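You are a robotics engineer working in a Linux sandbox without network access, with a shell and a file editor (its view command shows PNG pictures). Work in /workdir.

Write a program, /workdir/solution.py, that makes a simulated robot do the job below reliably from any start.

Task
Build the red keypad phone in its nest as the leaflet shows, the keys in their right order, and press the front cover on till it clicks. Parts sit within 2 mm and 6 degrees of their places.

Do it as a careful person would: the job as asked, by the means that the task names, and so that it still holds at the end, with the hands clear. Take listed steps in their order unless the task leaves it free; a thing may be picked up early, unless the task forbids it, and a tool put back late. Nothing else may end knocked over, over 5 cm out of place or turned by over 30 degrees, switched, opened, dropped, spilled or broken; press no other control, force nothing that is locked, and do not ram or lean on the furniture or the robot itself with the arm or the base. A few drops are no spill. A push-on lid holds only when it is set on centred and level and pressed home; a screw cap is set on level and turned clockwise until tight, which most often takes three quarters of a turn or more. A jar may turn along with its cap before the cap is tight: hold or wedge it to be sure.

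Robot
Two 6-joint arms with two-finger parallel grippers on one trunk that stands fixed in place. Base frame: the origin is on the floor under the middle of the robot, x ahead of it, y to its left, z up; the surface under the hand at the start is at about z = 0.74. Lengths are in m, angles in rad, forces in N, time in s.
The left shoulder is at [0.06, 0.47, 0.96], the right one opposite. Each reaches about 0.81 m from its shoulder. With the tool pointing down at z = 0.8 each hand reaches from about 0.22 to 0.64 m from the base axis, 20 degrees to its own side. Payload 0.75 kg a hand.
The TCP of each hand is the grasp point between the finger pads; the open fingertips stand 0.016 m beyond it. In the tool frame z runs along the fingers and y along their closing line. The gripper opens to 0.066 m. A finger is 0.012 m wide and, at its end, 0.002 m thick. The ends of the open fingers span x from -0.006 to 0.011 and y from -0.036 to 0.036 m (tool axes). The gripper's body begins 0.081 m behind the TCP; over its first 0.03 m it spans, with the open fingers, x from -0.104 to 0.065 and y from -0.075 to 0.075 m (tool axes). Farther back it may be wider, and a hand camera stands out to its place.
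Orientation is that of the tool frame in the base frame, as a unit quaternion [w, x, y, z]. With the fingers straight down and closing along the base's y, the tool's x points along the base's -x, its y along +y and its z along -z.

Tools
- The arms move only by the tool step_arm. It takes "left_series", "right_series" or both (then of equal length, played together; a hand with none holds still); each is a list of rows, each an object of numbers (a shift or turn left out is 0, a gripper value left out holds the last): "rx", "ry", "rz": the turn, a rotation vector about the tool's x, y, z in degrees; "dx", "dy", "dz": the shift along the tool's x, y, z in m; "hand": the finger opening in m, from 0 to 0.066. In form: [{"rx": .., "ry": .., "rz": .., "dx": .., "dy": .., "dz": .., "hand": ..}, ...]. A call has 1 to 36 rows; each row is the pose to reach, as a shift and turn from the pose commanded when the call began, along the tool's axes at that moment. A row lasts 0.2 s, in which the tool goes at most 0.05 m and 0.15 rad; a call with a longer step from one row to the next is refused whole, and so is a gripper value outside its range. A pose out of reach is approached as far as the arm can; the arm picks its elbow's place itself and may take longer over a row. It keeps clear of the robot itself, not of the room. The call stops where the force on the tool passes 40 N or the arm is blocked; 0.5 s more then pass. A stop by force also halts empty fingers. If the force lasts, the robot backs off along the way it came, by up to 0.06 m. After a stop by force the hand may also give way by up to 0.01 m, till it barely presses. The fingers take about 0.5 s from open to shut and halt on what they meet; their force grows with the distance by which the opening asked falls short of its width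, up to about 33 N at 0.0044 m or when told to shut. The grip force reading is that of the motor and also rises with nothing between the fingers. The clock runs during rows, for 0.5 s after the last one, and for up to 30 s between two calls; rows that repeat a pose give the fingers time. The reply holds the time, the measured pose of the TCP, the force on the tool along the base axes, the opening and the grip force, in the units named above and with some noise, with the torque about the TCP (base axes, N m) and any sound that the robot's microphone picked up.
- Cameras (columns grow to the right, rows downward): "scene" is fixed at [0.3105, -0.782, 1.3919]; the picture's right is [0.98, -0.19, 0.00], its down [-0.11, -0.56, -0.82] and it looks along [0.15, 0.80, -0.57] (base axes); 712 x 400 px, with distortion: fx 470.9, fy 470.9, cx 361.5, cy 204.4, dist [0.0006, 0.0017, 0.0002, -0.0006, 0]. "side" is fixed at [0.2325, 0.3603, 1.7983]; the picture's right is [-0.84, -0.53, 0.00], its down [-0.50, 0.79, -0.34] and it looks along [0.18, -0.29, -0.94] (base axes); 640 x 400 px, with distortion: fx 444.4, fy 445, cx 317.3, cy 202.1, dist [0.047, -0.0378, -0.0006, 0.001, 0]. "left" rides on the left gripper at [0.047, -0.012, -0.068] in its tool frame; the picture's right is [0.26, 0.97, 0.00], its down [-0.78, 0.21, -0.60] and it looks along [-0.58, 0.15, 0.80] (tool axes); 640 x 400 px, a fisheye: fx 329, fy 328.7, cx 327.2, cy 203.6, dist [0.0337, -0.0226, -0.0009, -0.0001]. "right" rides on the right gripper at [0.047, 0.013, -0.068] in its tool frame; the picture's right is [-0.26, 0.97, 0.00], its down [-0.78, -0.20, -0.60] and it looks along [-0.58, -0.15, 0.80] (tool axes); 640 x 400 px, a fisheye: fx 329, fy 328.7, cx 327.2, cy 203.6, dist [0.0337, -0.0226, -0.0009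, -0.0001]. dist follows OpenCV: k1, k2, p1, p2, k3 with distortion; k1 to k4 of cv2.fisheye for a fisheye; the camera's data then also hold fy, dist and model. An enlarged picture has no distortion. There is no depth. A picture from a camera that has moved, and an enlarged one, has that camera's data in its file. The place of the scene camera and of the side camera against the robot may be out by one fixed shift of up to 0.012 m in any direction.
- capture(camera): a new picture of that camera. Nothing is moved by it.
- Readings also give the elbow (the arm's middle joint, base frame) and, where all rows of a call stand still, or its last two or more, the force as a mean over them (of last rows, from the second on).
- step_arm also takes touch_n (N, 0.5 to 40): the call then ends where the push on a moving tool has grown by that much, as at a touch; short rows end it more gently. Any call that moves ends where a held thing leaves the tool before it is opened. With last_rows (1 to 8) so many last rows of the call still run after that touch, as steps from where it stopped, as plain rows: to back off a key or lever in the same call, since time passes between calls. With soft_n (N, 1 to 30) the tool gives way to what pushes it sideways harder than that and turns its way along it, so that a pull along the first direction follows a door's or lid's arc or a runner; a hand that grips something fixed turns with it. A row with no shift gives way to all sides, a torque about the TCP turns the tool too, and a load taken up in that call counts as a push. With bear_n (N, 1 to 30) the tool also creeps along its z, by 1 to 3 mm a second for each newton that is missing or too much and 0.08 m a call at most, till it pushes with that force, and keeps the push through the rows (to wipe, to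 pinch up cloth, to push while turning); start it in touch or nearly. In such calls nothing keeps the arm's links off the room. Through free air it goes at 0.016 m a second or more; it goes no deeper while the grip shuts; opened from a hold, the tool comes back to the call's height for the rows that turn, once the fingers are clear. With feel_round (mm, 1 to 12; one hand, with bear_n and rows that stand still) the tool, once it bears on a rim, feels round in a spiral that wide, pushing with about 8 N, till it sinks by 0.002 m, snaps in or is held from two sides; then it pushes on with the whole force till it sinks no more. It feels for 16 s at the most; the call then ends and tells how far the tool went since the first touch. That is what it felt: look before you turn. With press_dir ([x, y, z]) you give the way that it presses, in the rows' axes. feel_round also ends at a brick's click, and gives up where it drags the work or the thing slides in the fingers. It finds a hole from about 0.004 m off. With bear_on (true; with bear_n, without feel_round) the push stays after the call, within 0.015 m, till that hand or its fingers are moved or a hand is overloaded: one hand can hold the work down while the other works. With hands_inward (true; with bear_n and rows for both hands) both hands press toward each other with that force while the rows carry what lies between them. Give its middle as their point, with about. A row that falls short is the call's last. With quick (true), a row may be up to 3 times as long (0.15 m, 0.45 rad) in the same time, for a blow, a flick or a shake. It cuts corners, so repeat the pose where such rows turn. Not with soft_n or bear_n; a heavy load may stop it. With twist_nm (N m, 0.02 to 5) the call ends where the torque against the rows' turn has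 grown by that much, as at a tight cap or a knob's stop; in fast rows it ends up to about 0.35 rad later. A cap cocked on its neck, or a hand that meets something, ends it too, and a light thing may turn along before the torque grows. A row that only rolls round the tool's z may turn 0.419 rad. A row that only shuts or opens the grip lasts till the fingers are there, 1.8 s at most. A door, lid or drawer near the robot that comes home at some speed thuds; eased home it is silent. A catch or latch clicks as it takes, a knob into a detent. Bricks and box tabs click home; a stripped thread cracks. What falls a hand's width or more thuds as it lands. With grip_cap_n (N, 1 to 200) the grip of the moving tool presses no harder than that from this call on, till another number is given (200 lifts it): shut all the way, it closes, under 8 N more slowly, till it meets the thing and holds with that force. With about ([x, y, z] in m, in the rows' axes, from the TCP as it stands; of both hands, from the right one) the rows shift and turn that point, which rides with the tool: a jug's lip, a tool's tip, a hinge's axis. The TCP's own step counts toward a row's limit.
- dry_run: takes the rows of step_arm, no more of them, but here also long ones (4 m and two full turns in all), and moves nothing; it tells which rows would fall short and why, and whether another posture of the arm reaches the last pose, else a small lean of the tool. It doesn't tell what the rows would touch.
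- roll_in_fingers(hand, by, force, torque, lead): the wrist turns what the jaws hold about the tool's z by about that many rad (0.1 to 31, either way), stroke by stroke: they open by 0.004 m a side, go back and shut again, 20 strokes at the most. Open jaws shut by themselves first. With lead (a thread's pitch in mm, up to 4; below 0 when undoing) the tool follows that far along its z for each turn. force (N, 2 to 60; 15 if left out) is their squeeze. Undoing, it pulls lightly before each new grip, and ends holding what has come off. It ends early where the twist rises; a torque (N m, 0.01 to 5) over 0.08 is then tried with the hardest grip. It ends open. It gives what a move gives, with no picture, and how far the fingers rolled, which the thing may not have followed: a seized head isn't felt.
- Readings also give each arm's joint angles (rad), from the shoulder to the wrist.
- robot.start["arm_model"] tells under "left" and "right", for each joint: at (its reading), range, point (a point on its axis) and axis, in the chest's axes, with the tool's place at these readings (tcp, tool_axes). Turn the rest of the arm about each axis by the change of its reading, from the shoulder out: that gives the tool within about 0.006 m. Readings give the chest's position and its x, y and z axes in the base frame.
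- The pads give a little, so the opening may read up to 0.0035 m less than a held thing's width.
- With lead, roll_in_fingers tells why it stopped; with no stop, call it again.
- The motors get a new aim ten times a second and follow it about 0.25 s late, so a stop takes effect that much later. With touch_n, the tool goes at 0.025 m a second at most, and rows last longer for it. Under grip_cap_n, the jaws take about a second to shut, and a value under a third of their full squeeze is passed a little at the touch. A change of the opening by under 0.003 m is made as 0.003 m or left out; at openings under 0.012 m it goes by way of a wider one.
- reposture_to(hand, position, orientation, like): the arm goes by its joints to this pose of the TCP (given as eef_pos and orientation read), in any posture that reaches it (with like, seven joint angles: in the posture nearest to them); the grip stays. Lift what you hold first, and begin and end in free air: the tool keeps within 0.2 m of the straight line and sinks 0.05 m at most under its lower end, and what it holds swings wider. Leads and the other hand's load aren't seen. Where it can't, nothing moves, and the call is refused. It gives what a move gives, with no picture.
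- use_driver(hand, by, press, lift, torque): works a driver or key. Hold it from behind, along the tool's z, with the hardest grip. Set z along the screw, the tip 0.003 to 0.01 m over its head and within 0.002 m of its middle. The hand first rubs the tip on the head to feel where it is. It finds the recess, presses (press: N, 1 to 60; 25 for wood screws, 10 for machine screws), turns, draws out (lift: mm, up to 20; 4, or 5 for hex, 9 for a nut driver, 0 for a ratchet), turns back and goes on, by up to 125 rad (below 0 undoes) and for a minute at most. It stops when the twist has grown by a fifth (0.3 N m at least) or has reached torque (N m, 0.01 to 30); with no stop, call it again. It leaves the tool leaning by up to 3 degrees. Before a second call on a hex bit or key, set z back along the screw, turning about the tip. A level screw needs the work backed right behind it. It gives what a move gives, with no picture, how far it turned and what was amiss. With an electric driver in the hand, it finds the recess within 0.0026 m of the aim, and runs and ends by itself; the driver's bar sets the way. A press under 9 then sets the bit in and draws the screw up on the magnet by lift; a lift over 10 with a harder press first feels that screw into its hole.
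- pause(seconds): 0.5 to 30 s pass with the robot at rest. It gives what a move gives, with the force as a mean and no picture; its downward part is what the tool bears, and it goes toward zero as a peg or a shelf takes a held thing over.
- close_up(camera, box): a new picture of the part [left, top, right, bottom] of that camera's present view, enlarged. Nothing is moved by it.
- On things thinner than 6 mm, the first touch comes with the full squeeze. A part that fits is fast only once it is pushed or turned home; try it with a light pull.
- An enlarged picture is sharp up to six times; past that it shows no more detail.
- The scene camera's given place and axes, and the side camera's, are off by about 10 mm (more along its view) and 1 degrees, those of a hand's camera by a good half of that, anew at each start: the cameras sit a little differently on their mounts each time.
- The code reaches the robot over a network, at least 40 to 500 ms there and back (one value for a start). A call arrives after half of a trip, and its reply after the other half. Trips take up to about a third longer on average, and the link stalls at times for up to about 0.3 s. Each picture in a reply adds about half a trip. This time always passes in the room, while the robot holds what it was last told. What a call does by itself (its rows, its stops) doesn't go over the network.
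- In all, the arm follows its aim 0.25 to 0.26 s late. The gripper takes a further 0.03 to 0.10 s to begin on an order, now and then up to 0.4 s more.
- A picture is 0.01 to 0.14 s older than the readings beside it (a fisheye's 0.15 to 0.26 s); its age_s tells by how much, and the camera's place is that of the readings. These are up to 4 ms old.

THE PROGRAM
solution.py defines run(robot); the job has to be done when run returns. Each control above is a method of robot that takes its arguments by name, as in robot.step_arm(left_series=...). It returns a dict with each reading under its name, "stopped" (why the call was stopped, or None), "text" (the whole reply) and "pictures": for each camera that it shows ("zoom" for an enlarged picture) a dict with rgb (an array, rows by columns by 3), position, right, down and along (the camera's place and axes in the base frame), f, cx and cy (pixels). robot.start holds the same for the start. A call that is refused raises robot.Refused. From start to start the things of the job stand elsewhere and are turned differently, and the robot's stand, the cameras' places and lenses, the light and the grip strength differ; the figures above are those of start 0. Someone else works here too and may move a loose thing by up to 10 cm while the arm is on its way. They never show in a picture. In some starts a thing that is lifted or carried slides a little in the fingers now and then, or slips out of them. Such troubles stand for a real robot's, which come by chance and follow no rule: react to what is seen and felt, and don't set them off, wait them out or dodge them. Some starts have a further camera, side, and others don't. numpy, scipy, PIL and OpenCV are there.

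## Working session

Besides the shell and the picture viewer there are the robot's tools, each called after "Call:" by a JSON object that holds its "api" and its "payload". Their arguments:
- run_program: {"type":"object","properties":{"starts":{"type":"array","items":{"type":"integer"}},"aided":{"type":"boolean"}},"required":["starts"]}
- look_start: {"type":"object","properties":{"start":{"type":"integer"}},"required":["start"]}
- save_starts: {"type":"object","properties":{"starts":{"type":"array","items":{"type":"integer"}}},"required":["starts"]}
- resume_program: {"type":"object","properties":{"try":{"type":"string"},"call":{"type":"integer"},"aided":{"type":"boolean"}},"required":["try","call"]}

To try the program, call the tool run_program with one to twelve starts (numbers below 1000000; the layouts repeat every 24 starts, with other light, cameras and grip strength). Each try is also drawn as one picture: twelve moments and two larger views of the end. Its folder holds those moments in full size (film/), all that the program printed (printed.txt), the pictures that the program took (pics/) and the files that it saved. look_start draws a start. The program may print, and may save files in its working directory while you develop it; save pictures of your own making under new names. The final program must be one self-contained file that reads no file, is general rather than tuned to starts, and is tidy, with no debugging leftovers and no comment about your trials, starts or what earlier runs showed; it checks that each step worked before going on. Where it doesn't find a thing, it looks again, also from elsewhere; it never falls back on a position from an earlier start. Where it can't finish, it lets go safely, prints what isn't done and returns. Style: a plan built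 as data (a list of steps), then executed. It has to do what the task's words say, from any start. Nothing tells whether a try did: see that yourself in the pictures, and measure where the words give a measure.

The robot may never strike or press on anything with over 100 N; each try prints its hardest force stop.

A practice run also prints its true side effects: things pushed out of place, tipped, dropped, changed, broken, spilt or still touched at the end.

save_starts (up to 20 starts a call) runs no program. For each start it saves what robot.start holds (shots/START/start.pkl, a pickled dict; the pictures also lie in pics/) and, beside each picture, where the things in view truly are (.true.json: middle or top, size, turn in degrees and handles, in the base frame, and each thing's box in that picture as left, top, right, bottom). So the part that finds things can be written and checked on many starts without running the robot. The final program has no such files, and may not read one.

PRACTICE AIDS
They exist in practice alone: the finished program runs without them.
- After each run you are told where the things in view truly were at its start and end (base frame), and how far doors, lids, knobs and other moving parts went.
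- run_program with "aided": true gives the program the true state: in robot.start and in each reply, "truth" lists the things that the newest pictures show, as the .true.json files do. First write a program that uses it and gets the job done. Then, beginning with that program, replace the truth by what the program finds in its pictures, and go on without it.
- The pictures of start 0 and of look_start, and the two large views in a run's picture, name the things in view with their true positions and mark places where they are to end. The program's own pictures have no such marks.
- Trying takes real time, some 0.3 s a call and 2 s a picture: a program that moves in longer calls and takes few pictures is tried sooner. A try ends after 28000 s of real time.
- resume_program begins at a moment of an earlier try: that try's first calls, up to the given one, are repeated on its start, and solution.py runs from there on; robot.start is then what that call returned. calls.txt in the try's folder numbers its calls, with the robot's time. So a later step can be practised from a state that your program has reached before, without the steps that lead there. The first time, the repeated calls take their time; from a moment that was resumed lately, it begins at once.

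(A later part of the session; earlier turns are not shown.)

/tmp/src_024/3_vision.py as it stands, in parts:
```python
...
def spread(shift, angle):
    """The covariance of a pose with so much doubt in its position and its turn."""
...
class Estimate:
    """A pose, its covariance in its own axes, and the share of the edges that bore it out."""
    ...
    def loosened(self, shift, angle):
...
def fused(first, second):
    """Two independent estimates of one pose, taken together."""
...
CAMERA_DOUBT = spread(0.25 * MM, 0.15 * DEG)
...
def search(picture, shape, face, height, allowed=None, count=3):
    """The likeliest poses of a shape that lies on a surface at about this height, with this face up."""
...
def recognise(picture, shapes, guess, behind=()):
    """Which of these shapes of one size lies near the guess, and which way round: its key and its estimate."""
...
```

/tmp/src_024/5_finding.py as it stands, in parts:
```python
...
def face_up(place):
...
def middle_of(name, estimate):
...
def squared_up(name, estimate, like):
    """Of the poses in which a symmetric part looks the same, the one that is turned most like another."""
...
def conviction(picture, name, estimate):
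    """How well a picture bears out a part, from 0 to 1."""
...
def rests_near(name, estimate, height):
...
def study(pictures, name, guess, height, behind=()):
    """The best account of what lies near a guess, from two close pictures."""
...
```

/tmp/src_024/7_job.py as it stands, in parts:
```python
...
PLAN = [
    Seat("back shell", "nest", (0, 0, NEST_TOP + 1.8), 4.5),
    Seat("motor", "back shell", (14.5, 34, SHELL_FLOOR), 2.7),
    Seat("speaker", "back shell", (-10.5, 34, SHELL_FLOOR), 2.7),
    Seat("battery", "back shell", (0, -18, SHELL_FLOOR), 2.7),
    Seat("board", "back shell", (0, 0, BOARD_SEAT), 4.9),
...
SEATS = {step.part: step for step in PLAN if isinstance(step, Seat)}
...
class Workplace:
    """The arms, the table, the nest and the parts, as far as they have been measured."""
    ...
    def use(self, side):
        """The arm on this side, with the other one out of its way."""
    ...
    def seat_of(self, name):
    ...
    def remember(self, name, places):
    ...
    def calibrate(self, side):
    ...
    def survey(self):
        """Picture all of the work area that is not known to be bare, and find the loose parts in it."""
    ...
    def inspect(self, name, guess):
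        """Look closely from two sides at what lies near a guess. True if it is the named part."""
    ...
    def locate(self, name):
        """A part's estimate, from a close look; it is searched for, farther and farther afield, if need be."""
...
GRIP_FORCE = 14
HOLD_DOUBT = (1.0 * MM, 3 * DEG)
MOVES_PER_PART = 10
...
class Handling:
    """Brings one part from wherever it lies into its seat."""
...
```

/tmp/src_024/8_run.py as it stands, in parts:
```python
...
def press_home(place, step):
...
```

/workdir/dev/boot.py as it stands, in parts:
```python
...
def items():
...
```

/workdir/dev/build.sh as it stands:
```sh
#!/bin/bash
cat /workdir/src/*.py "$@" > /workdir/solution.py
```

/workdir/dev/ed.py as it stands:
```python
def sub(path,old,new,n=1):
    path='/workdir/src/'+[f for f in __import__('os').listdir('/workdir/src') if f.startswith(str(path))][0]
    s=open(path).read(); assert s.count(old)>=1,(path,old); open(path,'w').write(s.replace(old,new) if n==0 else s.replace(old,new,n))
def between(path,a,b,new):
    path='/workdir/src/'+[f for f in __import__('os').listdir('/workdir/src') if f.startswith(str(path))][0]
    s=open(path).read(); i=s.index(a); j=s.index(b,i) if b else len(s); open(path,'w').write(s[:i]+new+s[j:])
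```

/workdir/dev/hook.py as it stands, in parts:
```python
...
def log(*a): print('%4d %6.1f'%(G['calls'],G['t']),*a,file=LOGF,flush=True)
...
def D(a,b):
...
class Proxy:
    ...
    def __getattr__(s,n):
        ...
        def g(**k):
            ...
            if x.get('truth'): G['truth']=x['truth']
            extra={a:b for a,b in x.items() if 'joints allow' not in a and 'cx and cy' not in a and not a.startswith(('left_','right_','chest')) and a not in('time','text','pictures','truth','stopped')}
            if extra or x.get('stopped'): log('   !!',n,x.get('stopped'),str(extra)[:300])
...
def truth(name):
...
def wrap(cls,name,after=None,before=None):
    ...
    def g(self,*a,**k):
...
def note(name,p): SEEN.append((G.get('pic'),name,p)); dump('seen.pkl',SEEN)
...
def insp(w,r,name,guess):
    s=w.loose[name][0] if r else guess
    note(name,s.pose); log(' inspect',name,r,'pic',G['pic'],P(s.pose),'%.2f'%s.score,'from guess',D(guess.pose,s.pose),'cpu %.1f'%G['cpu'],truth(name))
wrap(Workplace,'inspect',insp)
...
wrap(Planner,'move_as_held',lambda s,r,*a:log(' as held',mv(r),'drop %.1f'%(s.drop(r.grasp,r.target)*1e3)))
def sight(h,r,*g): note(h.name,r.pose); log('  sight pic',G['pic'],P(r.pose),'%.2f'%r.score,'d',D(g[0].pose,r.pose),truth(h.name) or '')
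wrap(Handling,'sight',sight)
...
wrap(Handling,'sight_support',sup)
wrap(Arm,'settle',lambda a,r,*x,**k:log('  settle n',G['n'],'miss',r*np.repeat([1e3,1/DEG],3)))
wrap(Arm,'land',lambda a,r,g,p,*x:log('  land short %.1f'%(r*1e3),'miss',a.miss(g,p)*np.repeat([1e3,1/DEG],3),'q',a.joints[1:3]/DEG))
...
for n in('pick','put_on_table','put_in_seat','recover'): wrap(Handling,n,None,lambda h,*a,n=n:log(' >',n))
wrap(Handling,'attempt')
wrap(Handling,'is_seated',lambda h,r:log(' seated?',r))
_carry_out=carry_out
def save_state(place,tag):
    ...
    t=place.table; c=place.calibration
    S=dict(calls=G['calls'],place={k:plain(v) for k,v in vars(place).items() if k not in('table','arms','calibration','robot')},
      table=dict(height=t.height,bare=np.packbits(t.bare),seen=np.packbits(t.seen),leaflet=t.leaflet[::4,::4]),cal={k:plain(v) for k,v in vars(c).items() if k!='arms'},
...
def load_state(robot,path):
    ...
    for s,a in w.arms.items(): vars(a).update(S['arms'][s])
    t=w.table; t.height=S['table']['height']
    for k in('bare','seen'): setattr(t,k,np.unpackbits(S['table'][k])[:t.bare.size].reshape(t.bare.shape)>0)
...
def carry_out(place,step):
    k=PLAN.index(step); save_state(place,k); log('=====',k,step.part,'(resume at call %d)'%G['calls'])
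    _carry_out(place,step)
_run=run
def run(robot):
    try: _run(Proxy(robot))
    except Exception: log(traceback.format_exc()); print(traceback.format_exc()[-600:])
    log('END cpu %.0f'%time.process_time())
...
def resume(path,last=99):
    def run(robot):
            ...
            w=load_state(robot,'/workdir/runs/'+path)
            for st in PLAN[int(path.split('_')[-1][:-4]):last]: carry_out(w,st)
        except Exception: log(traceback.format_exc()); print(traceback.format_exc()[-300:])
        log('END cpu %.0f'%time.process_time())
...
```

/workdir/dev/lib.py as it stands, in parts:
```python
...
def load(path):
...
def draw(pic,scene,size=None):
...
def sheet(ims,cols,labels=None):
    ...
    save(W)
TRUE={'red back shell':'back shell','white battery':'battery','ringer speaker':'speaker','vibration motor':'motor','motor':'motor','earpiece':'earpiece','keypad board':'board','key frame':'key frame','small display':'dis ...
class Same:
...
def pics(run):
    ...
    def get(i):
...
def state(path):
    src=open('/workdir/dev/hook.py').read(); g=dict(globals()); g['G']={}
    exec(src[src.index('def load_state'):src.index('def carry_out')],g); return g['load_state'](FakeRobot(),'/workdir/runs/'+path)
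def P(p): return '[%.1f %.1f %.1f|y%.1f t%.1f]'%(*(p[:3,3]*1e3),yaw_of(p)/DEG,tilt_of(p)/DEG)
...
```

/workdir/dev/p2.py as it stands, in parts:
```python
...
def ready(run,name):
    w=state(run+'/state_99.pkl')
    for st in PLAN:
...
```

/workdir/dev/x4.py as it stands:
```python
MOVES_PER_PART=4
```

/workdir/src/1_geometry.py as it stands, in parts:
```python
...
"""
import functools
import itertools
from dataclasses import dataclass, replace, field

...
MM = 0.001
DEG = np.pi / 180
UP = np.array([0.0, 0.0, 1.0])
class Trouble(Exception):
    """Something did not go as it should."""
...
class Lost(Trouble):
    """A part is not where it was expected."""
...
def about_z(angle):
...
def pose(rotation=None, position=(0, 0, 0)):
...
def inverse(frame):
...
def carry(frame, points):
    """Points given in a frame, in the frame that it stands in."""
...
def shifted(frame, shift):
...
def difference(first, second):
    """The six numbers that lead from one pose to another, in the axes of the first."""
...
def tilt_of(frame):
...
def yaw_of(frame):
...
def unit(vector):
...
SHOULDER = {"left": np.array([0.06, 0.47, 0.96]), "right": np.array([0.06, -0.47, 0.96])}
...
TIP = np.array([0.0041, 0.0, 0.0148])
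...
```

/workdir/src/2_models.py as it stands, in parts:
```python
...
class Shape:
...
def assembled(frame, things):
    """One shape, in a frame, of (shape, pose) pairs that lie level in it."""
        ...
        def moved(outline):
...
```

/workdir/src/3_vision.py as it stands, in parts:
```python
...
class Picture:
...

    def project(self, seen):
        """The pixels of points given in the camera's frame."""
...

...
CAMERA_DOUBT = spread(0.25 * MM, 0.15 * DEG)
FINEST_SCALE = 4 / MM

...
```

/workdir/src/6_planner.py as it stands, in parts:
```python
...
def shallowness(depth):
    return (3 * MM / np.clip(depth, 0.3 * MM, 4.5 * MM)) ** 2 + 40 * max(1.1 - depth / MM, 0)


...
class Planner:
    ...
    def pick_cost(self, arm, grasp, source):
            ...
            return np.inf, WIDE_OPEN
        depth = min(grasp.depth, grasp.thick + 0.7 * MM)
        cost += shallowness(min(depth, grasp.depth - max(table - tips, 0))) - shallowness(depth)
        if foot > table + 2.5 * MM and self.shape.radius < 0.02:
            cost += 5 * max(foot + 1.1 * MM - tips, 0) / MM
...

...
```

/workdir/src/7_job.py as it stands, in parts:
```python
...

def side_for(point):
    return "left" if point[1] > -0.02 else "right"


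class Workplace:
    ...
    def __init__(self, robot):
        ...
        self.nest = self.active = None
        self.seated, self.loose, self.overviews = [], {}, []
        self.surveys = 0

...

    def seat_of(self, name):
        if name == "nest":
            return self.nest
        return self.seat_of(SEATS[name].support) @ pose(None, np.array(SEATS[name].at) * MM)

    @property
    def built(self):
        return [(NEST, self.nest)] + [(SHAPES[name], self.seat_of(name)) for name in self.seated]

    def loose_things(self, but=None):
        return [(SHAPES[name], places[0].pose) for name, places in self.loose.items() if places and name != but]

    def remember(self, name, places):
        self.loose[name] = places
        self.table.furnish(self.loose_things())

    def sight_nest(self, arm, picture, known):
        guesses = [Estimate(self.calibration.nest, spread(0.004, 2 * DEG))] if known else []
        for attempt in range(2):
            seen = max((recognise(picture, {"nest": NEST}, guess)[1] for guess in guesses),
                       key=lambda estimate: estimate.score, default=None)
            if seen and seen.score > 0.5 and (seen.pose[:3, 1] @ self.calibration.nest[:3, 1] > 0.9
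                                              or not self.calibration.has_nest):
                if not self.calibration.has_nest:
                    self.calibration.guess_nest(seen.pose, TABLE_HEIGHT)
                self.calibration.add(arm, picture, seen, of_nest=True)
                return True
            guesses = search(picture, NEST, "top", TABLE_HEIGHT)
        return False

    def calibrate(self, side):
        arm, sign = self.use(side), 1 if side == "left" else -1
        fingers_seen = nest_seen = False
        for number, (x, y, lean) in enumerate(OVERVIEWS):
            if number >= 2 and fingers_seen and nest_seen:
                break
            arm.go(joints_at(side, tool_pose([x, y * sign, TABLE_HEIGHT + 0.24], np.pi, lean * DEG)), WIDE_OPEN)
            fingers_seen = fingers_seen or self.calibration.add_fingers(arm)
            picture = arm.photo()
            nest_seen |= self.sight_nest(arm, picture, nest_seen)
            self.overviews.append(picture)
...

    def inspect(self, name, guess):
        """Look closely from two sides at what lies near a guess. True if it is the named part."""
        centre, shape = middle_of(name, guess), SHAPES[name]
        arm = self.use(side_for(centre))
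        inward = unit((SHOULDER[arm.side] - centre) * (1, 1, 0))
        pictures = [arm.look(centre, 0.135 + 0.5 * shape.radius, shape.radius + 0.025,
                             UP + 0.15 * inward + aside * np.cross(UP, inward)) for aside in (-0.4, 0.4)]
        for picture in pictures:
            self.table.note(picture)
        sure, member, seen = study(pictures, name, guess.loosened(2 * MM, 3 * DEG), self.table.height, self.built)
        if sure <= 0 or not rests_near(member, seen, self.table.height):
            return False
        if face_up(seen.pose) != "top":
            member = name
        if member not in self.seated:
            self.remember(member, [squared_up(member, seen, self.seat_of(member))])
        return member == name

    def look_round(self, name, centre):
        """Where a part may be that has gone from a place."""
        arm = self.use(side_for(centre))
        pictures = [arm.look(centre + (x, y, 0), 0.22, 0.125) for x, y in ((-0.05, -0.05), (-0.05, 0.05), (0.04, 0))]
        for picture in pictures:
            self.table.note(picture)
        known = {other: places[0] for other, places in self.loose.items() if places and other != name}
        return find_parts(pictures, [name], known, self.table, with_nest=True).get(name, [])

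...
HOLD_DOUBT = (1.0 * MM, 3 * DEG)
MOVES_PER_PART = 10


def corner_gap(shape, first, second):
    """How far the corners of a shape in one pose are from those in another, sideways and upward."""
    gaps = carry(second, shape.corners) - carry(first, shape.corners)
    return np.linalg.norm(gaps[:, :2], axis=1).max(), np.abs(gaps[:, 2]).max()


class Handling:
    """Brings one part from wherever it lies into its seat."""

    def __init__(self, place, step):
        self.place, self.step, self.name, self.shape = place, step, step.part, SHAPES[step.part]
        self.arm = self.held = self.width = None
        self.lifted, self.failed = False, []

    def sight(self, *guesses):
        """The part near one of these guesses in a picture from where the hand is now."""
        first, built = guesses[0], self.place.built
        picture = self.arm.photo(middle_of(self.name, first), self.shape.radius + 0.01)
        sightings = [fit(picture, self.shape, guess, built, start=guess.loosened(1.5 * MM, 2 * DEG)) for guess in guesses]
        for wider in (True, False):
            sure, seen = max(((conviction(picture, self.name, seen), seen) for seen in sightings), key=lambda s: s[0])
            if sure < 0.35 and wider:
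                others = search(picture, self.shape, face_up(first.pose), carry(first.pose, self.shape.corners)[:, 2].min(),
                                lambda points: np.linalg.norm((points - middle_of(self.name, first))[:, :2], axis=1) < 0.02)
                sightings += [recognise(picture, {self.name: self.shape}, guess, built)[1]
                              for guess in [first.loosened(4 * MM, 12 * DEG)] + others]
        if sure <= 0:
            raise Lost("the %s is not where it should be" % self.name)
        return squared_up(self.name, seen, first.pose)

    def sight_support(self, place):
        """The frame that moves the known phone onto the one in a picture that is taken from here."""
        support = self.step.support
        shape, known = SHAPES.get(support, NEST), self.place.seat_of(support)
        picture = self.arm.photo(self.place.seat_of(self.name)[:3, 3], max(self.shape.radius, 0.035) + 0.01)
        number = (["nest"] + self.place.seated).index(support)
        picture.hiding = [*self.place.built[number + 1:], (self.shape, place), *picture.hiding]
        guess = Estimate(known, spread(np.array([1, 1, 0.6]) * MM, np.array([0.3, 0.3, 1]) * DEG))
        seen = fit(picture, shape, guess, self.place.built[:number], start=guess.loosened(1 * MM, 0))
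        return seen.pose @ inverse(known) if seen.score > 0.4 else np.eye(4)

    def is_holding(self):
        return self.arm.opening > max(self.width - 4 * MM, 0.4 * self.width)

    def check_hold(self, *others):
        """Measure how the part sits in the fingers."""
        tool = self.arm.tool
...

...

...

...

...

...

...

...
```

```bash
cd /workdir/dev; export OMP_NUM_THREADS=1 OPENBLAS_NUM_THREADS=1; cat > e.py <<'E'
from ed import *
sub('1','import dataclass, replace, field','import dataclass, replace')
sub('7','''def side_for(point):
    return "left" if point[1] > -0.02 else "right"
''','''PHONE_DOUBT = spread(1.5 * MM, 0.5 * DEG)
SEAT_TOLERANCE = np.array([1.2, 1.2]) * MM


def side_for(point):
    return "left" if point[1] > -0.02 else "right"


def corner_gap(shape, first, second):
    """How far the corners of a shape in one pose are from those in another, sideways and upward."""
    gaps = carry(second, shape.corners) - carry(first, shape.corners)
    return np.array([np.linalg.norm(gaps[:, :2], axis=1).max(), np.abs(gaps[:, 2]).max()])


def overlapping(first, second):
    """Whether of two (shape, pose) pairs one has its middle within the other's outline."""
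    return any((np.abs((inverse(place) @ other)[:2, 3]) < shape.size[:2] / 2).all()
               for (shape, place), (_, other) in ((first, second), (second, first)))
''')
sub('7','''        self.seated, self.loose, self.overviews = [], {}, []
''','''        self.phone, self.seated, self.loose, self.overviews = NEST, {}, {}, []
        self.blamed = {name: [] for name in SEATS}
''')
between('7','    def seat_of(self','    def loose_things','''    def seat_of(self, name):
        """Where a part belongs, given where its support has come to lie."""
        support = SEATS[name].support
        base = self.nest if support == "nest" else self.seated[support] if support in self.seated else self.seat_of(support)
        return base @ pose(None, np.array(SEATS[name].at) * MM)

    def is_in_seat(self, name, seen, lenience=1.0):
        return (corner_gap(SHAPES[name], self.seat_of(name), seen.pose) < lenience * SEAT_TOLERANCE).all()

    def phone_without(self, but=None):
        """The nest and the seated parts as one shape."""
        return assembled(self.nest, [(NEST, self.nest)] + [(SHAPES[name], place) for name, place in self.seated.items()
                                                           if name != but])

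    def note_seated(self, name, seen):
        seat = self.seat_of(name)
        off = inverse(seat) @ seen.pose
        self.seated[name] = seat @ pose(about_z(yaw_of(off)), off[:3, 3] * (1, 1, 0))
        self.phone = self.phone_without()
        self.remember(name, [])

    def shift_in(self, picture, part):
        """The frame that moves the known phone onto the one in a picture, where a (shape, pose) pair is before it."""
        view = copy.copy(picture)
        view.hiding = [part, *picture.hiding]
        seen = fit(view, self.phone, Estimate(self.nest, PHONE_DOUBT), camera_doubt=NO_DOUBT)
        return seen.pose @ inverse(self.nest) if seen.score > 0.4 else np.eye(4)

    def review(self, pictures, newest):
        """Take back the uncovered parts that two pictures no longer show in their seats."""
        things = [(SHAPES[name], place) for name, place in self.seated.items()] + [newest]
        for number, (name, place) in enumerate(list(self.seated.items())):
            if not any(overlapping(things[number], later) for later in things[number + 1:]):
                guess, behind = Estimate(place, spread(0.7 * MM, 2 * DEG)), [(self.phone_without(name), self.nest), newest]
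                sightings = [fit(picture, SHAPES[name], guess, behind) for picture in pictures]
                sure = max(conviction(picture, name, seen) for picture, seen in zip(pictures, sightings))
                if sure <= 0 or not self.is_in_seat(name, fused(*sightings), 1.4):
                    del self.seated[name]
                    self.phone = self.phone_without()
                    self.remember(name, [guess])

''')
between('7','    def inspect(self','    def look_round','''    def inspect(self, name, guess):
        """Look closely from two sides at what lies near a guess. True if it is the named part."""
        centre, radius = middle_of(name, guess), SHAPES[name].radius
        if on_nest := self.table.terrain(self.table.nest).at(centre):
            centre, radius = (centre + carry(self.nest, UP * 0.02)) / 2, max(radius, 0.05)
        arm = self.use(side_for(centre))
        inward = unit((SHOULDER[arm.side] - centre) * (1, 1, 0))
        pictures = [arm.look(centre, 0.135 + 0.5 * radius, radius + 0.025,
                             UP + 0.15 * inward + aside * np.cross(UP, inward)) for aside in (-0.45, 0.45)]
        for picture in pictures:
            if on_nest:
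                picture.move(inverse(self.shift_in(picture, (SHAPES[name], guess.pose))))
            self.table.note(picture)
        sure, member, seen = study(pictures, name, guess.loosened(1.5 * MM, 3 * DEG), self.table.height,
                                   [(self.phone, self.nest)])
        if sure <= 0 or not rests_near(member, seen, self.table.height):
            return False
        if face_up(seen.pose) != "top":
            member = name
        if member not in self.seated:
            self.remember(member, [squared_up(member, seen, self.seat_of(member))])
            if on_nest:
                self.review(pictures, (SHAPES[member], seen.pose))
        return member == name

''')
between('7','def corner_gap(shape, first, second):\n    """How far the corners of a shape in one pose are from those in another, sideways and upward."""\n    gaps = carry(second, shape.corners) - carry(first, shape.corners)\n    return np.linalg',None,'''class Handling:
    """Brings one part from wherever it lies into its seat."""

    def __init__(self, place, step):
        self.place, self.step, self.name, self.shape = place, step, step.part, SHAPES[step.part]
        self.arm = self.held = self.width = None
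        self.lifted = False

    def photo(self, guess, least_radius=0.0):
        return self.arm.photo(middle_of(self.name, guess), max(self.shape.radius + 0.01, least_radius))

    def sight(self, picture, guesses, shift=np.eye(4), camera_doubt=CAMERA_DOUBT):
        """The part near one of these guesses in a picture, which shows the phone moved by the shift."""
        first, behind = guesses[0], [(self.place.phone, shift @ self.place.nest)]
        sightings = [fit(picture, self.shape, guess, behind, camera_doubt, start=guess.loosened(1 * MM, 0))
                     for guess in guesses]
        for wider in (True, False):
            sure, seen = max(((conviction(picture, self.name, seen), seen) for seen in sightings), key=lambda s: s[0])
            if sure < 0.35 and wider:
                others = search(picture, self.shape, face_up(first.pose), carry(first.pose, self.shape.corners)[:, 2].min(),
                                lambda points: np.linalg.norm((points - middle_of(self.name, first))[:, :2], axis=1) < 0.02)
                sightings += [recognise(picture, {self.name: self.shape}, guess, behind)[1]
                              for guess in [first.loosened(4 * MM, 12 * DEG)] + others]
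        if sure <= 0:
            raise Lost("the %s is not where it should be" % self.name)
        return squared_up(self.name, seen, first.pose)

    def is_holding(self):
        return self.arm.opening > max(self.width - 3 * MM, 0.5 * self.width)

    def measure_hold(self, picture, holds, shift=np.eye(4)):
        """Find how the part sits in the fingers, given how it may."""
        tool = self.arm.tool
        if not self.is_holding():
            raise Lost("the %s is not in the fingers" % self.name)
        guesses = [held.moved(tool).loosened(*HOLD_DOUBT) for held in holds]
        self.held = self.sight(picture, guesses, shift, NO_DOUBT).moved(inverse(tool))
        self.arm.load = carry(self.held.pose, self.shape.corners)

    def sight_phone(self):
        """The phone's shift in a picture from here; the hold is measured anew if that shows it has changed."""
        before, held = self.held, self.held.moved(self.arm.tool)
        picture = self.photo(held, 0.05)
        shift = self.place.shift_in(picture, (self.shape, held.pose))
        unchanged = fit(picture, self.shape, Estimate(held.pose, NO_DOUBT), [(self.place.phone, shift @ self.place.nest)],
                        NO_DOUBT)
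        if unchanged.score < 0.8 * before.score or not self.is_holding():
            self.measure_hold(picture, [before], shift)
            if self.held.score < unchanged.score + 0.08:
                self.held = before
        return shift

    def pick(self, move, seen):
        arm = self.arm = self.place.use(move.arm.side)
        grasp = move.grasp
        tool = seen.pose @ grasp.hold
        away = unit(UP - tool[:3, 1] * tool[2, 1])
        hover = arm.solve(shifted(tool, away * HOVER))
        arm.go(arm.solve(shifted(tool, UP * HOVER)) if hover is None else hover, WIDE_OPEN)
        seen = self.sight(self.photo(seen), [seen.loosened(0.6 * MM, 0.4 * DEG)])
        self.place.loose[self.name] = [seen]
        if corner_gap(self.shape, tool @ inverse(grasp.hold), seen.pose).max() > 5 * MM:
            raise Lost("the %s has moved" % self.name)
        tool, table = seen.pose @ grasp.hold, self.place.table.height_under(self.shape, seen.pose)
        arm.slide(shifted(tool, away * 0.01), move.opening)
        if (lowest := carry(tool, finger_points(move.opening))[:, 2].min() - table) < 0.9 * MM:
            short = arm.land(shifted(tool, -UP * lowest), TIP, 8 * MM, 0.0, 0.8 * MM, 1.5 * DEG)
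        else:
            arm.settle(shifted(tool, away * 0.008), TIP, 1.0 * MM, 2.5 * MM, 1.5 * DEG)
            arm.slide(shifted(tool, away * 0.5 * MM))
            short = -arm.settle(tool, TIP, 0.8 * MM, 0.45 * MM, 1.5 * DEG)[2]
        if short > 2.8 * MM:
            raise Trouble("the fingers do not get down beside the %s" % self.name)
        arm.grip(0.0, grip_cap_n=GRIP_FORCE)
        self.width, self.held = arm.opening + 0.8 * MM, seen.moved(inverse(arm.tool))
        self.held.pose[1, 3] += carry(inverse(tool) @ arm.tool, TIP)[1]
        if not -3.5 * MM - 0.2 * grasp.room < self.width - grasp.width < 3 * MM + grasp.room:
            raise Trouble("the fingers have missed the %s" % self.name)
        self.lifted = True
        arm.slide(shifted(arm.tool, UP * HOVER))
        squared = [] if grasp.square is None else [Estimate(inverse(grasp.square), spread(2 * MM, 6 * DEG))]
        self.measure_hold(self.photo(self.held.moved(arm.tool)), [self.held, *squared])

    def let_go(self):
        """Open the fingers a little and draw them away upward."""
        arm = self.arm
        if self.held is not None:
            self.place.loose[self.name] = [self.held.moved(arm.tool).loosened(*HOLD_DOUBT)]
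            self.held, self.lifted, arm.load = None, False, np.zeros((0, 3))
            arm.grip(max(arm.opening, self.width) + RELEASE, grip_cap_n=200)
        arm.swing(TIP, 8 * MM)
        arm.slide(shifted(arm.tool, UP * HOVER))

    def grasp(self):
        return Grasp(inverse(self.held.pose), self.width)

    def carry_over(self, target):
        """Bring the held part to hover over a target."""
        joints = self.arm.solve(shifted(target @ inverse(self.held.pose), UP * HOVER))
        if joints is None:
            raise Trouble("the %s cannot be put down as it is held" % self.name)
        self.arm.go(joints)

    def put_on_table(self, planner, target):
        self.carry_over(target)
        goal = shifted(target @ inverse(self.held.pose), UP * planner.drop(self.grasp(), target))
        self.arm.land(goal, carry(self.held.pose, self.shape.middle), 8 * MM, 0.0, 4 * MM, 3 * DEG)
        self.arm.relax()
        self.let_go()

    def put_in_seat(self, planner, target):
        """Set the part down between its guides, and again if a picture shows that it has missed them."""
        arm, guide = self.arm, self.step.guide * MM
        angle = float(np.clip(0.45 * MM / self.shape.radius, 0.45 * DEG, 1.5 * DEG))
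        self.carry_over(target)
        arm.slide(shifted(target @ inverse(self.held.pose), UP * (guide + 7 * MM)))
        shift = self.sight_phone()
        for landing in range(LANDINGS):
            if landing:
                arm.swing(TIP, guide + 2 * MM)
            drop = planner.drop(self.grasp(), target)
            goal, gate = shifted(target, UP * drop), max(guide - drop - 0.5 * MM, 0.0)
            arm.land(shift @ goal @ inverse(self.held.pose), self.held.pose[:3, 3], gate + 3 * MM, gate, 0.45 * MM, angle)
            arm.relax()
            shift, place = self.sight_phone(), arm.tool @ self.held.pose
            sideways, short = corner_gap(self.shape, shift @ goal, place)[0], (place - shift @ goal)[2, 3]
            if sideways < 0.7 * MM + 0.004 * self.shape.radius and short < max(1.3 * MM, gate - 0.8 * MM):
                break
        self.let_go()

    def recover(self, planner):
        """Free the hand after a trouble; what it has lifted is set down on the table."""
        arm = self.arm
        if self.lifted:
            arm.grip(0.0)
            if self.is_holding():
                self.put_on_table(planner, planner.anywhere(arm, self.grasp()))
                return
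            place = arm.tool @ self.held.pose
            self.held.pose = inverse(arm.tool) @ resting(self.shape, place[:3, :3], np.append(place[:2, 3], self.place.table.height))
        self.let_go()

    def advance(self):
        """Look where the part is, and unless that is its seat, make one move with it."""
        place, blamed = self.place, self.place.blamed[self.name]
        seated, seen = len(place.seated), place.locate(self.name)
        if place.is_in_seat(self.name, seen):
            place.note_seated(self.name, seen)
            return
        if len(place.seated) < seated:
            return
        if len(blamed) >= MOVES_PER_PART:
            raise Trouble("the %s could not be seated" % self.name)
        planner = Planner(place, self.step)
        move, blame = planner.best_move(seen.pose, blamed), 0.7
        try:
            self.pick(move, seen)
            put = planner.move_as_held(self.arm, self.grasp(), move.to_seat)
            (self.put_in_seat if put.to_seat else self.put_on_table)(planner, put.target)
        except Trouble as trouble:
            blame = 0.0 if isinstance(trouble, Lost) and not self.lifted else 4.0
            self.recover(planner)
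        blamed.append((move.grasp.hold, blame))
''')
sub('7','MOVES_PER_PART = 10\n','MOVES_PER_PART = 10\nLANDINGS = 4\n')
sub('1','import functools','import copy\nimport functools')
sub('3','FINEST_SCALE =','NO_DOUBT = spread(0.01 * MM, 0.01 * DEG)\nFINEST_SCALE =')
sub('3','''    def project(self, seen):''','''    def move(self, frame):
        self.camera, self.hiding = frame @ self.camera, [(shape, frame @ place) for shape, place in self.hiding]

    def project(self, seen):''')
between('8','def carry_out',None,'''def is_done(place, step):
    return step.part in (place.seated if isinstance(step, Seat) else place.pressed)


def carry_out(place, step):
    if isinstance(step, Seat):
        Handling(place, step).advance()
    else:
        press_home(place, step)


def work(place):
    """Always go on with the first step that is not done: a part that has left its seat comes up again."""
    while step := next((step for step in PLAN if not is_done(place, step)), None):
        carry_out(place, step)


def run(robot):
    place = Workplace(robot)
    try:
        for side in place.arms:
            place.calibrate(side)
        place.survey()
        work(place)
    except (Trouble, robot.Refused) as trouble:
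        print("Stopped: %s. Not done: %s." % (trouble, ", ".join(step.part for step in PLAN if not is_done(place, step))))
    for arm in place.arms.values():
        arm.park()
''')
E
python e.py
python - <<'E'
s=open('/workdir/dev/hook.py').read()
a=s.index("def sight(h,r,*g)"); b=s.index("wrap(Arm,'settle'")
s=s[:a]+'''def sight(h,r,pic,g,*x): note(h.name,r.pose); log('  see pic',G['pic'],P(r.pose),'%.2f'%r.score,'d',D(g[0].pose,r.pose),truth(h.name) or '')
wrap(Handling,'sight',sight)
def sup(h,r):
    s=h.place.seat_of(h.name); p=h.arm.tool@h.held.pose; note(h.name,p); log('  phone pic',G['pic'],D(s,r@s),'%.2f'%G.get('ps',0),'part off',D(r@s,p),truth(h.name) or '')
wrap(Handling,'sight_phone',sup)
_fit=fit
def fit(pic,shape,*a,**k):
    r=_fit(pic,shape,*a,**k)
    if shape.size[1]>0.16: G['ps']=r.score
    return r
_rev=Workplace.review
def review(w,*a):
    b=set(w.seated); _rev(w,*a)
    if b-set(w.seated): log(' STRUCK OFF',b-set(w.seated))
Workplace.review=review
'''+s[b:]
s=s.replace("wrap(Handling,'attempt')\nwrap(Handling,'is_seated',lambda h,r:log(' seated?',r))\n","wrap(Handling,'advance')\nwrap(Workplace,'note_seated',lambda w,r,n,s:log(' SEATED',n,D(w.seat_of(n),s.pose)))\n")
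s=s.replace("'from guess',D(guess.pose,s.pose),'cpu %.1f'%G['cpu'],truth(name))","'off '+D(w.seat_of(name),s.pose)+' ps %.2f'%G['ps'] if np.linalg.norm((w.seat_of(name)-s.pose)[:3,3])<0.03 else '','cpu %.1f'%G['cpu'],truth(name))")
s=s.replace("not in('table','arms','calibration','robot')","not in('table','arms','calibration','robot','phone')")
s=s.replace("    t=w.table; t.height=","    if isinstance(w.seated,list):\n        names,w.seated=w.seated,{}\n        for n in names: w.seated[n]=w.seat_of(n)\n    w.phone=w.phone_without()\n    t=w.table; t.height=")
s=s.replace("""    k=PLAN.index(step); save_state(place,k); log('=====',k,step.part,'(resume at call %d)'%G['calls'])
    _carry_out(place,step)""","""    k=PLAN.index(step)
    if k>=G.get('last',99): raise Trouble('last')
    if k!=G.get('k'):
        if not os.path.exists('state_%d.pkl'%k): save_state(place,k)
        log('=====',k,step.part,'(resume at call %d)'%G['calls']); G['k']=k
    _carry_out(place,step)""")
s=s.replace("            for st in PLAN[int(path.split('_')[-1][:-4]):last]: carry_out(w,st)\n","            G['last']=last; work(w)\n        except Trouble as e: log('STOP',e)\n")
s=s.replace("a not in('time','text','pictures','truth','stopped')","a not in('time','text','pictures','truth','stopped','stops so far')")
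open('/workdir/dev/hook.py','w').write(s)
E
cat > a4.py <<'E'
from lib import *
run='024_start6'; get,M=pics(run); S=pickle.load(open('../runs/%s/seen.pkl'%run,'rb'))
ims=[]
for k,name,ids in ((4,'board',(81,87)),(5,'earpiece',(101,103)),(9,'row 123',(170,172,182))):
    t=time.time(); w=state(run+'/state_%d.pkl'%k); t=time.time(); w.phone=w.phone_without(); print(name,'build %.2f'%(time.time()-t),len(w.phone.pieces))
    for i in ids:
        p=get(i); held=[q for j,n,q in S if j==i-1][-1]; t=time.time()
        sh=w.shift_in(p,(SHAPES[name],held)); s=w.seat_of(name)
        print(i,difference(s,sh@s)*np.repeat([1e3,1/DEG],3),'%.2f s'%(time.time()-t))
        ims.append(draw(p,[(w.phone,sh@w.nest)],500))
sheet(ims[:3]+ims[4:],3)
E
python a4.py
```

```text
board build 0.02 1956
81 [-0.75  0.07  0.18  0.13 -0.77  0.05] 0.06 s
87 [-0.08  0.23 -0.32 -0.04  0.81 -0.06] 0.07 s
earpiece build 0.02 2224
101 [ 0.24 -0.28  0.31 -0.7   0.46  0.11] 0.10 s
103 [-0.76 -1.08  0.78  0.67 -0.69 -0.11] 0.11 s
row 123 build 0.03 2972
170 [-0.08 -0.88  0.29  0.51  0.13  0.05] 0.15 s
172 [-0.65 -0.9   0.48 -0.18 -0.12 -0.06] 0.16 s
182 [-0.34 -0.56  0.06  0.11  0.16 -0.15] 0.16 s
```

View /workdir/dev/v.png

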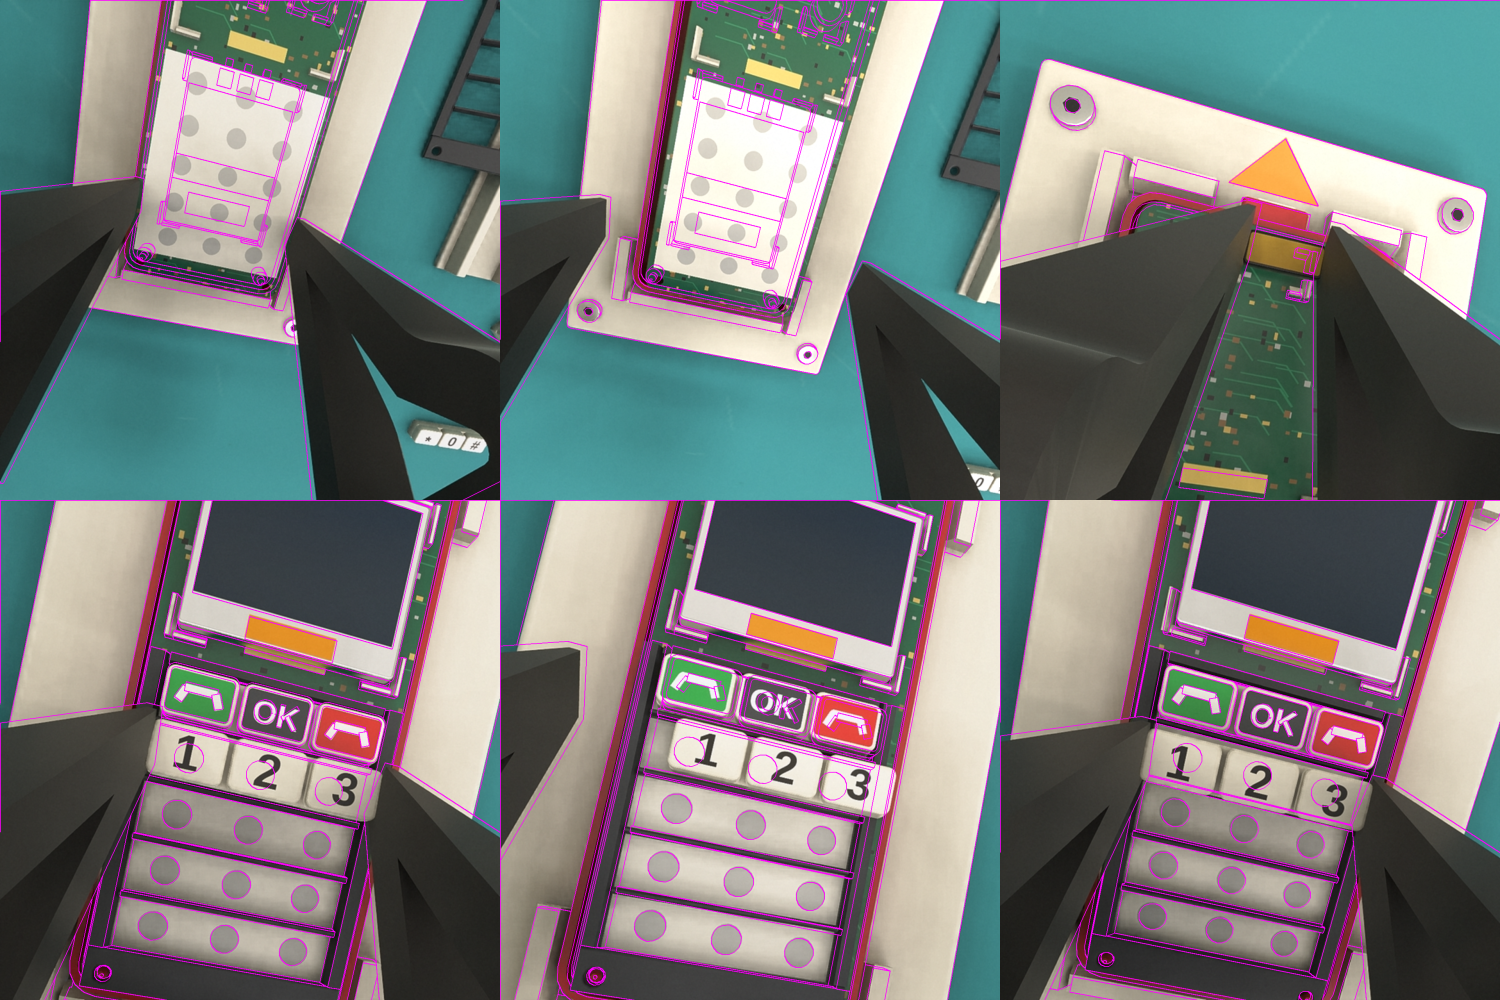

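```bash
cd /workdir/dev; export OMP_NUM_THREADS=1 OPENBLAS_NUM_THREADS=1; cat > p4.py <<'E'
from lib import *
def mv(m):
    h=m.grasp.hold
    return '%s%s%s c%.0f w%.0f o%.0f l%.0f tip%s'%(m.arm.side[0],'' if m.grasp.square is None else '~','>seat' if m.to_seat else '>'+face_up(m.target)+' t%.0f'%(tilt_of(m.target)/DEG),m.cost,m.grasp.width*1e3,m.opening*1e3,np.degrees(np.arcsin(h[2,0])),np.round(carry(h,TIP)*1e3).astype(int))
def plan(w,name,src):
    t=time.time()
    try: r=mv(Planner(w,SEATS[name]).best_move(src,[]))
    except Trouble as e: r='FAIL %s'%e
    print('  %-10s t%2.0f'%(name,tilt_of(src)/DEG),r,'%.0fs'%(time.time()-t))
for a in sys.argv[1:]:
    run,names=(a.split(':')+[''])[:2]; print(run)
    if run.startswith('023'):
        w=state(run+'/state_99.pkl')
        for st in PLAN:
            if not isinstance(st,Seat): continue
            if not names or st.part in names.split(','): plan(w,st.part,w.loose[st.part][0].pose)
            w.note_seated(st.part,Estimate(w.seat_of(st.part),NO_DOUBT))
    else:
        S=pickle.load(open('../runs/%s/seen.pkl'%run,'rb'))
        for name in names.split(','):
            w=state(run+'/state_%d.pkl'%PLAN.index(SEATS[name])); plan(w,name,[q for j,n,q in S if n==name][0])
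E
(python p4.py 024_start1:display 024_start0:board "024_start2:key frame" 023_start9 > /tmp/a.txt &  python p4.py 023_start{3,4,5,8,21}:"board,display,front cover,key frame,earpiece" > /tmp/b.txt; wait); cat /tmp/a.txt /tmp/b.txt
```

```text
024_start1
  display    t23 r~>top t30 c25 w42 o52 l64 tip[ 0 -8  4] 2s
024_start0
  board      t15 l>seat c15 w50 o57 l-20 tip[ 0 16  2] 0s
024_start2
  key frame  t21 r>top t0 c14 w49 o56 l10 tip[0 0 1] 1s
023_start9
  back shell t 0 r>seat c7 w56 o66 l35 tip[  0 -40   4] 0s
  motor      t 3 l>seat c6 w10 o20 l30 tip[2 1 5] 2s
  speaker    t 1 l>seat c6 w20 o30 l40 tip[0 2 5] 0s
  battery    t 0 l>seat c2 w34 o44 l30 tip[0 0 3] 0s
  board      t13 l>seat c10 w50 o57 l20 tip[  0 -50   0] 0s
  earpiece   t 5 l>seat c25 w14 o24 l35 tip[0 3 4] 1s
  display    t25 r~>top t27 c34 w33 o59 l-47 tip[12  1 -1] 2s
  key frame  t 0 r>seat c10 w49 o59 l35 tip[  0 -22   3] 0s
  call row   t 2 r~>top t0 c13 w9 o23 l25 tip[0 0 4] 5s
  row 123    t 1 r>top t0 c9 w41 o51 l0 tip[0 0 2] 3s
  row 456    t180 r>near side t105 c40 w41 o51 l40 tip[0 0 3] 5s
  row 789    t23 r>top t0 c9 w41 o51 l15 tip[0 0 3] 3s
  row *0#    t23 r>seat c6 w41 o51 l35 tip[0 2 6] 3s
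  front cover t 0 r>seat c6 w56 o66 l35 tip[  0 -54   5] 0s
023_start3
  board      t 7 l>seat c6 w50 o60 l30 tip[  0 -24   1] 0s
  earpiece   t16 l~>top t0 c26 w6 o28 l14 tip[0 0 3] 1s
  display    t19 r>top t0 c16 w42 o52 l20 tip[0 2 3] 1s
  key frame  t16 r>top t0 c13 w49 o59 l0 tip[0 0 0] 1s
  front cover t 0 r~>top t10 c12 w10 o20 l25 tip[  0 -57   6] 7s
023_start4
  board      t 9 l>seat c5 w50 o60 l15 tip[  0 -26   0] 0s
  earpiece   t 4 l>seat c18 w6 o16 l35 tip[3 0 4] 1s
  display    t21 r>top t0 c16 w34 o44 l35 tip[10  0  4] 1s
  key frame  t10 l>seat c6 w49 o59 l25 tip[0 2 2] 0s
  front cover t 1 r>top t0 c7 w56 o66 l5 tip[0 0 4] 1s
023_start5
  board      t 7 l>seat c5 w50 o60 l5 tip[  0 -26  -1] 0s
  earpiece   t53 l~>top t0 c18 w6 o28 l-18 tip[0 0 2] 1s
  display    t23 l>seat c9 w34 o41 l30 tip[-11   0   4] 1s
  key frame  t 0 l>seat c3 w49 o59 l10 tip[0 0 1] 0s
  front cover t 1 r>top t0 c7 w56 o66 l15 tip[0 0 5] 1s
023_start8
  board      t 7 l>seat c6 w50 o60 l25 tip[  0 -49   1] 0s
  earpiece   t50 l~>top t0 c25 w6 o28 l-16 tip[0 0 1] 2s
  display    t17 r>top t0 c16 w42 o52 l25 tip[0 1 2] 1s
  key frame  t 0 r>seat c9 w49 o59 l40 tip[  0 -22   3] 0s
  front cover t 1 r>top t0 c11 w56 o66 l25 tip[ 0 54  6] 1s
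023_start21
  board      t 0 l>seat c12 w50 o60 l-15 tip[  0 -48   1] 0s
  earpiece   t 8 l>seat c30 w6 o16 l40 tip[3 0 5] 1s
  display    t 0 r>top t14 c17 w34 o44 l40 tip[-1  0  2] 1s
  key frame  t19 r>seat c12 w49 o56 l40 tip[  0 -22   3] 0s
  front cover t 0 r~>top t0 c14 w10 o21 l34 tip[ -9 -57   5] 5s
```

```bash
cd /workdir/dev; export OMP_NUM_THREADS=1 OPENBLAS_NUM_THREADS=1; cat > e.py <<'E'
from ed import *
sub('6','''        depth = min(grasp.depth, grasp.thick + 0.7 * MM)
        cost += shallowness(min(depth, grasp.depth - max(table - tips, 0))) - shallowness(depth)
''','''        edges = carry(grasp.hold, TIP + np.outer((-0.5, 0.5), (0, grasp.width, 0))) * (1, 1, 0)
        ground = np.clip(carry(source, edges)[:, 2].min(), table, table + 1.5 * MM)
        depth = min(grasp.depth, grasp.thick + 0.7 * MM)
        cost += shallowness(min(depth, grasp.depth - max(ground - tips, 0))) - shallowness(depth)
''')
E
python e.py; python p4.py 024_start0:board 023_start{9,3,4,5,8,21}:board; echo "MOVES_PER_PART=5" > x4.py; ./build.sh hook.py x4.py; python -c "import sys; sys.path.insert(0,'..'); import os; os.chdir('/tmp'); sys.path.insert(0,'/workdir'); import solution"
```

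```text
024_start0
  board      t15 l>seat c26 w50 o57 l-5 tip[  0 -51   0] 1s
023_start9
  board      t13 l>seat c20 w50 o60 l20 tip[  0 -48   2] 1s
023_start3
  board      t 7 l>seat c6 w50 o60 l30 tip[  0 -24   1] 0s
023_start4
  board      t 9 l>seat c5 w50 o60 l15 tip[  0 -26   0] 0s
023_start5
  board      t 7 l>seat c5 w50 o60 l5 tip[  0 -26  -1] 0s
023_start8
  board      t 7 l>seat c6 w50 o60 l25 tip[  0 -49   1] 0s
023_start21
  board      t 0 l>seat c12 w50 o60 l-15 tip[  0 -48   1] 0s
```

```bash
cd /workdir/dev; export OMP_NUM_THREADS=1 OPENBLAS_NUM_THREADS=1; sed -i 's/40 \* max(1.1 - depth \/ MM, 0)/120 * max(1.05 - depth \/ MM, 0)/' ../src/6_planner.py;  python p4.py 024_start0:board 023_start{9,3,21}:board; ./build.sh hook.py x4.py
```

```text
024_start0
  board      t15 l~>top t10 c32 w48 o60 l0 tip[ -2 -51  -6] 1s
023_start9
  board      t13 l>seat c23 w50 o57 l15 tip[  0 -51   0] 1s
023_start3
  board      t 7 l>seat c6 w50 o60 l30 tip[  0 -24   1] 0s
023_start21
  board      t 0 l>seat c12 w50 o60 l-15 tip[  0 -48   1] 0s
```

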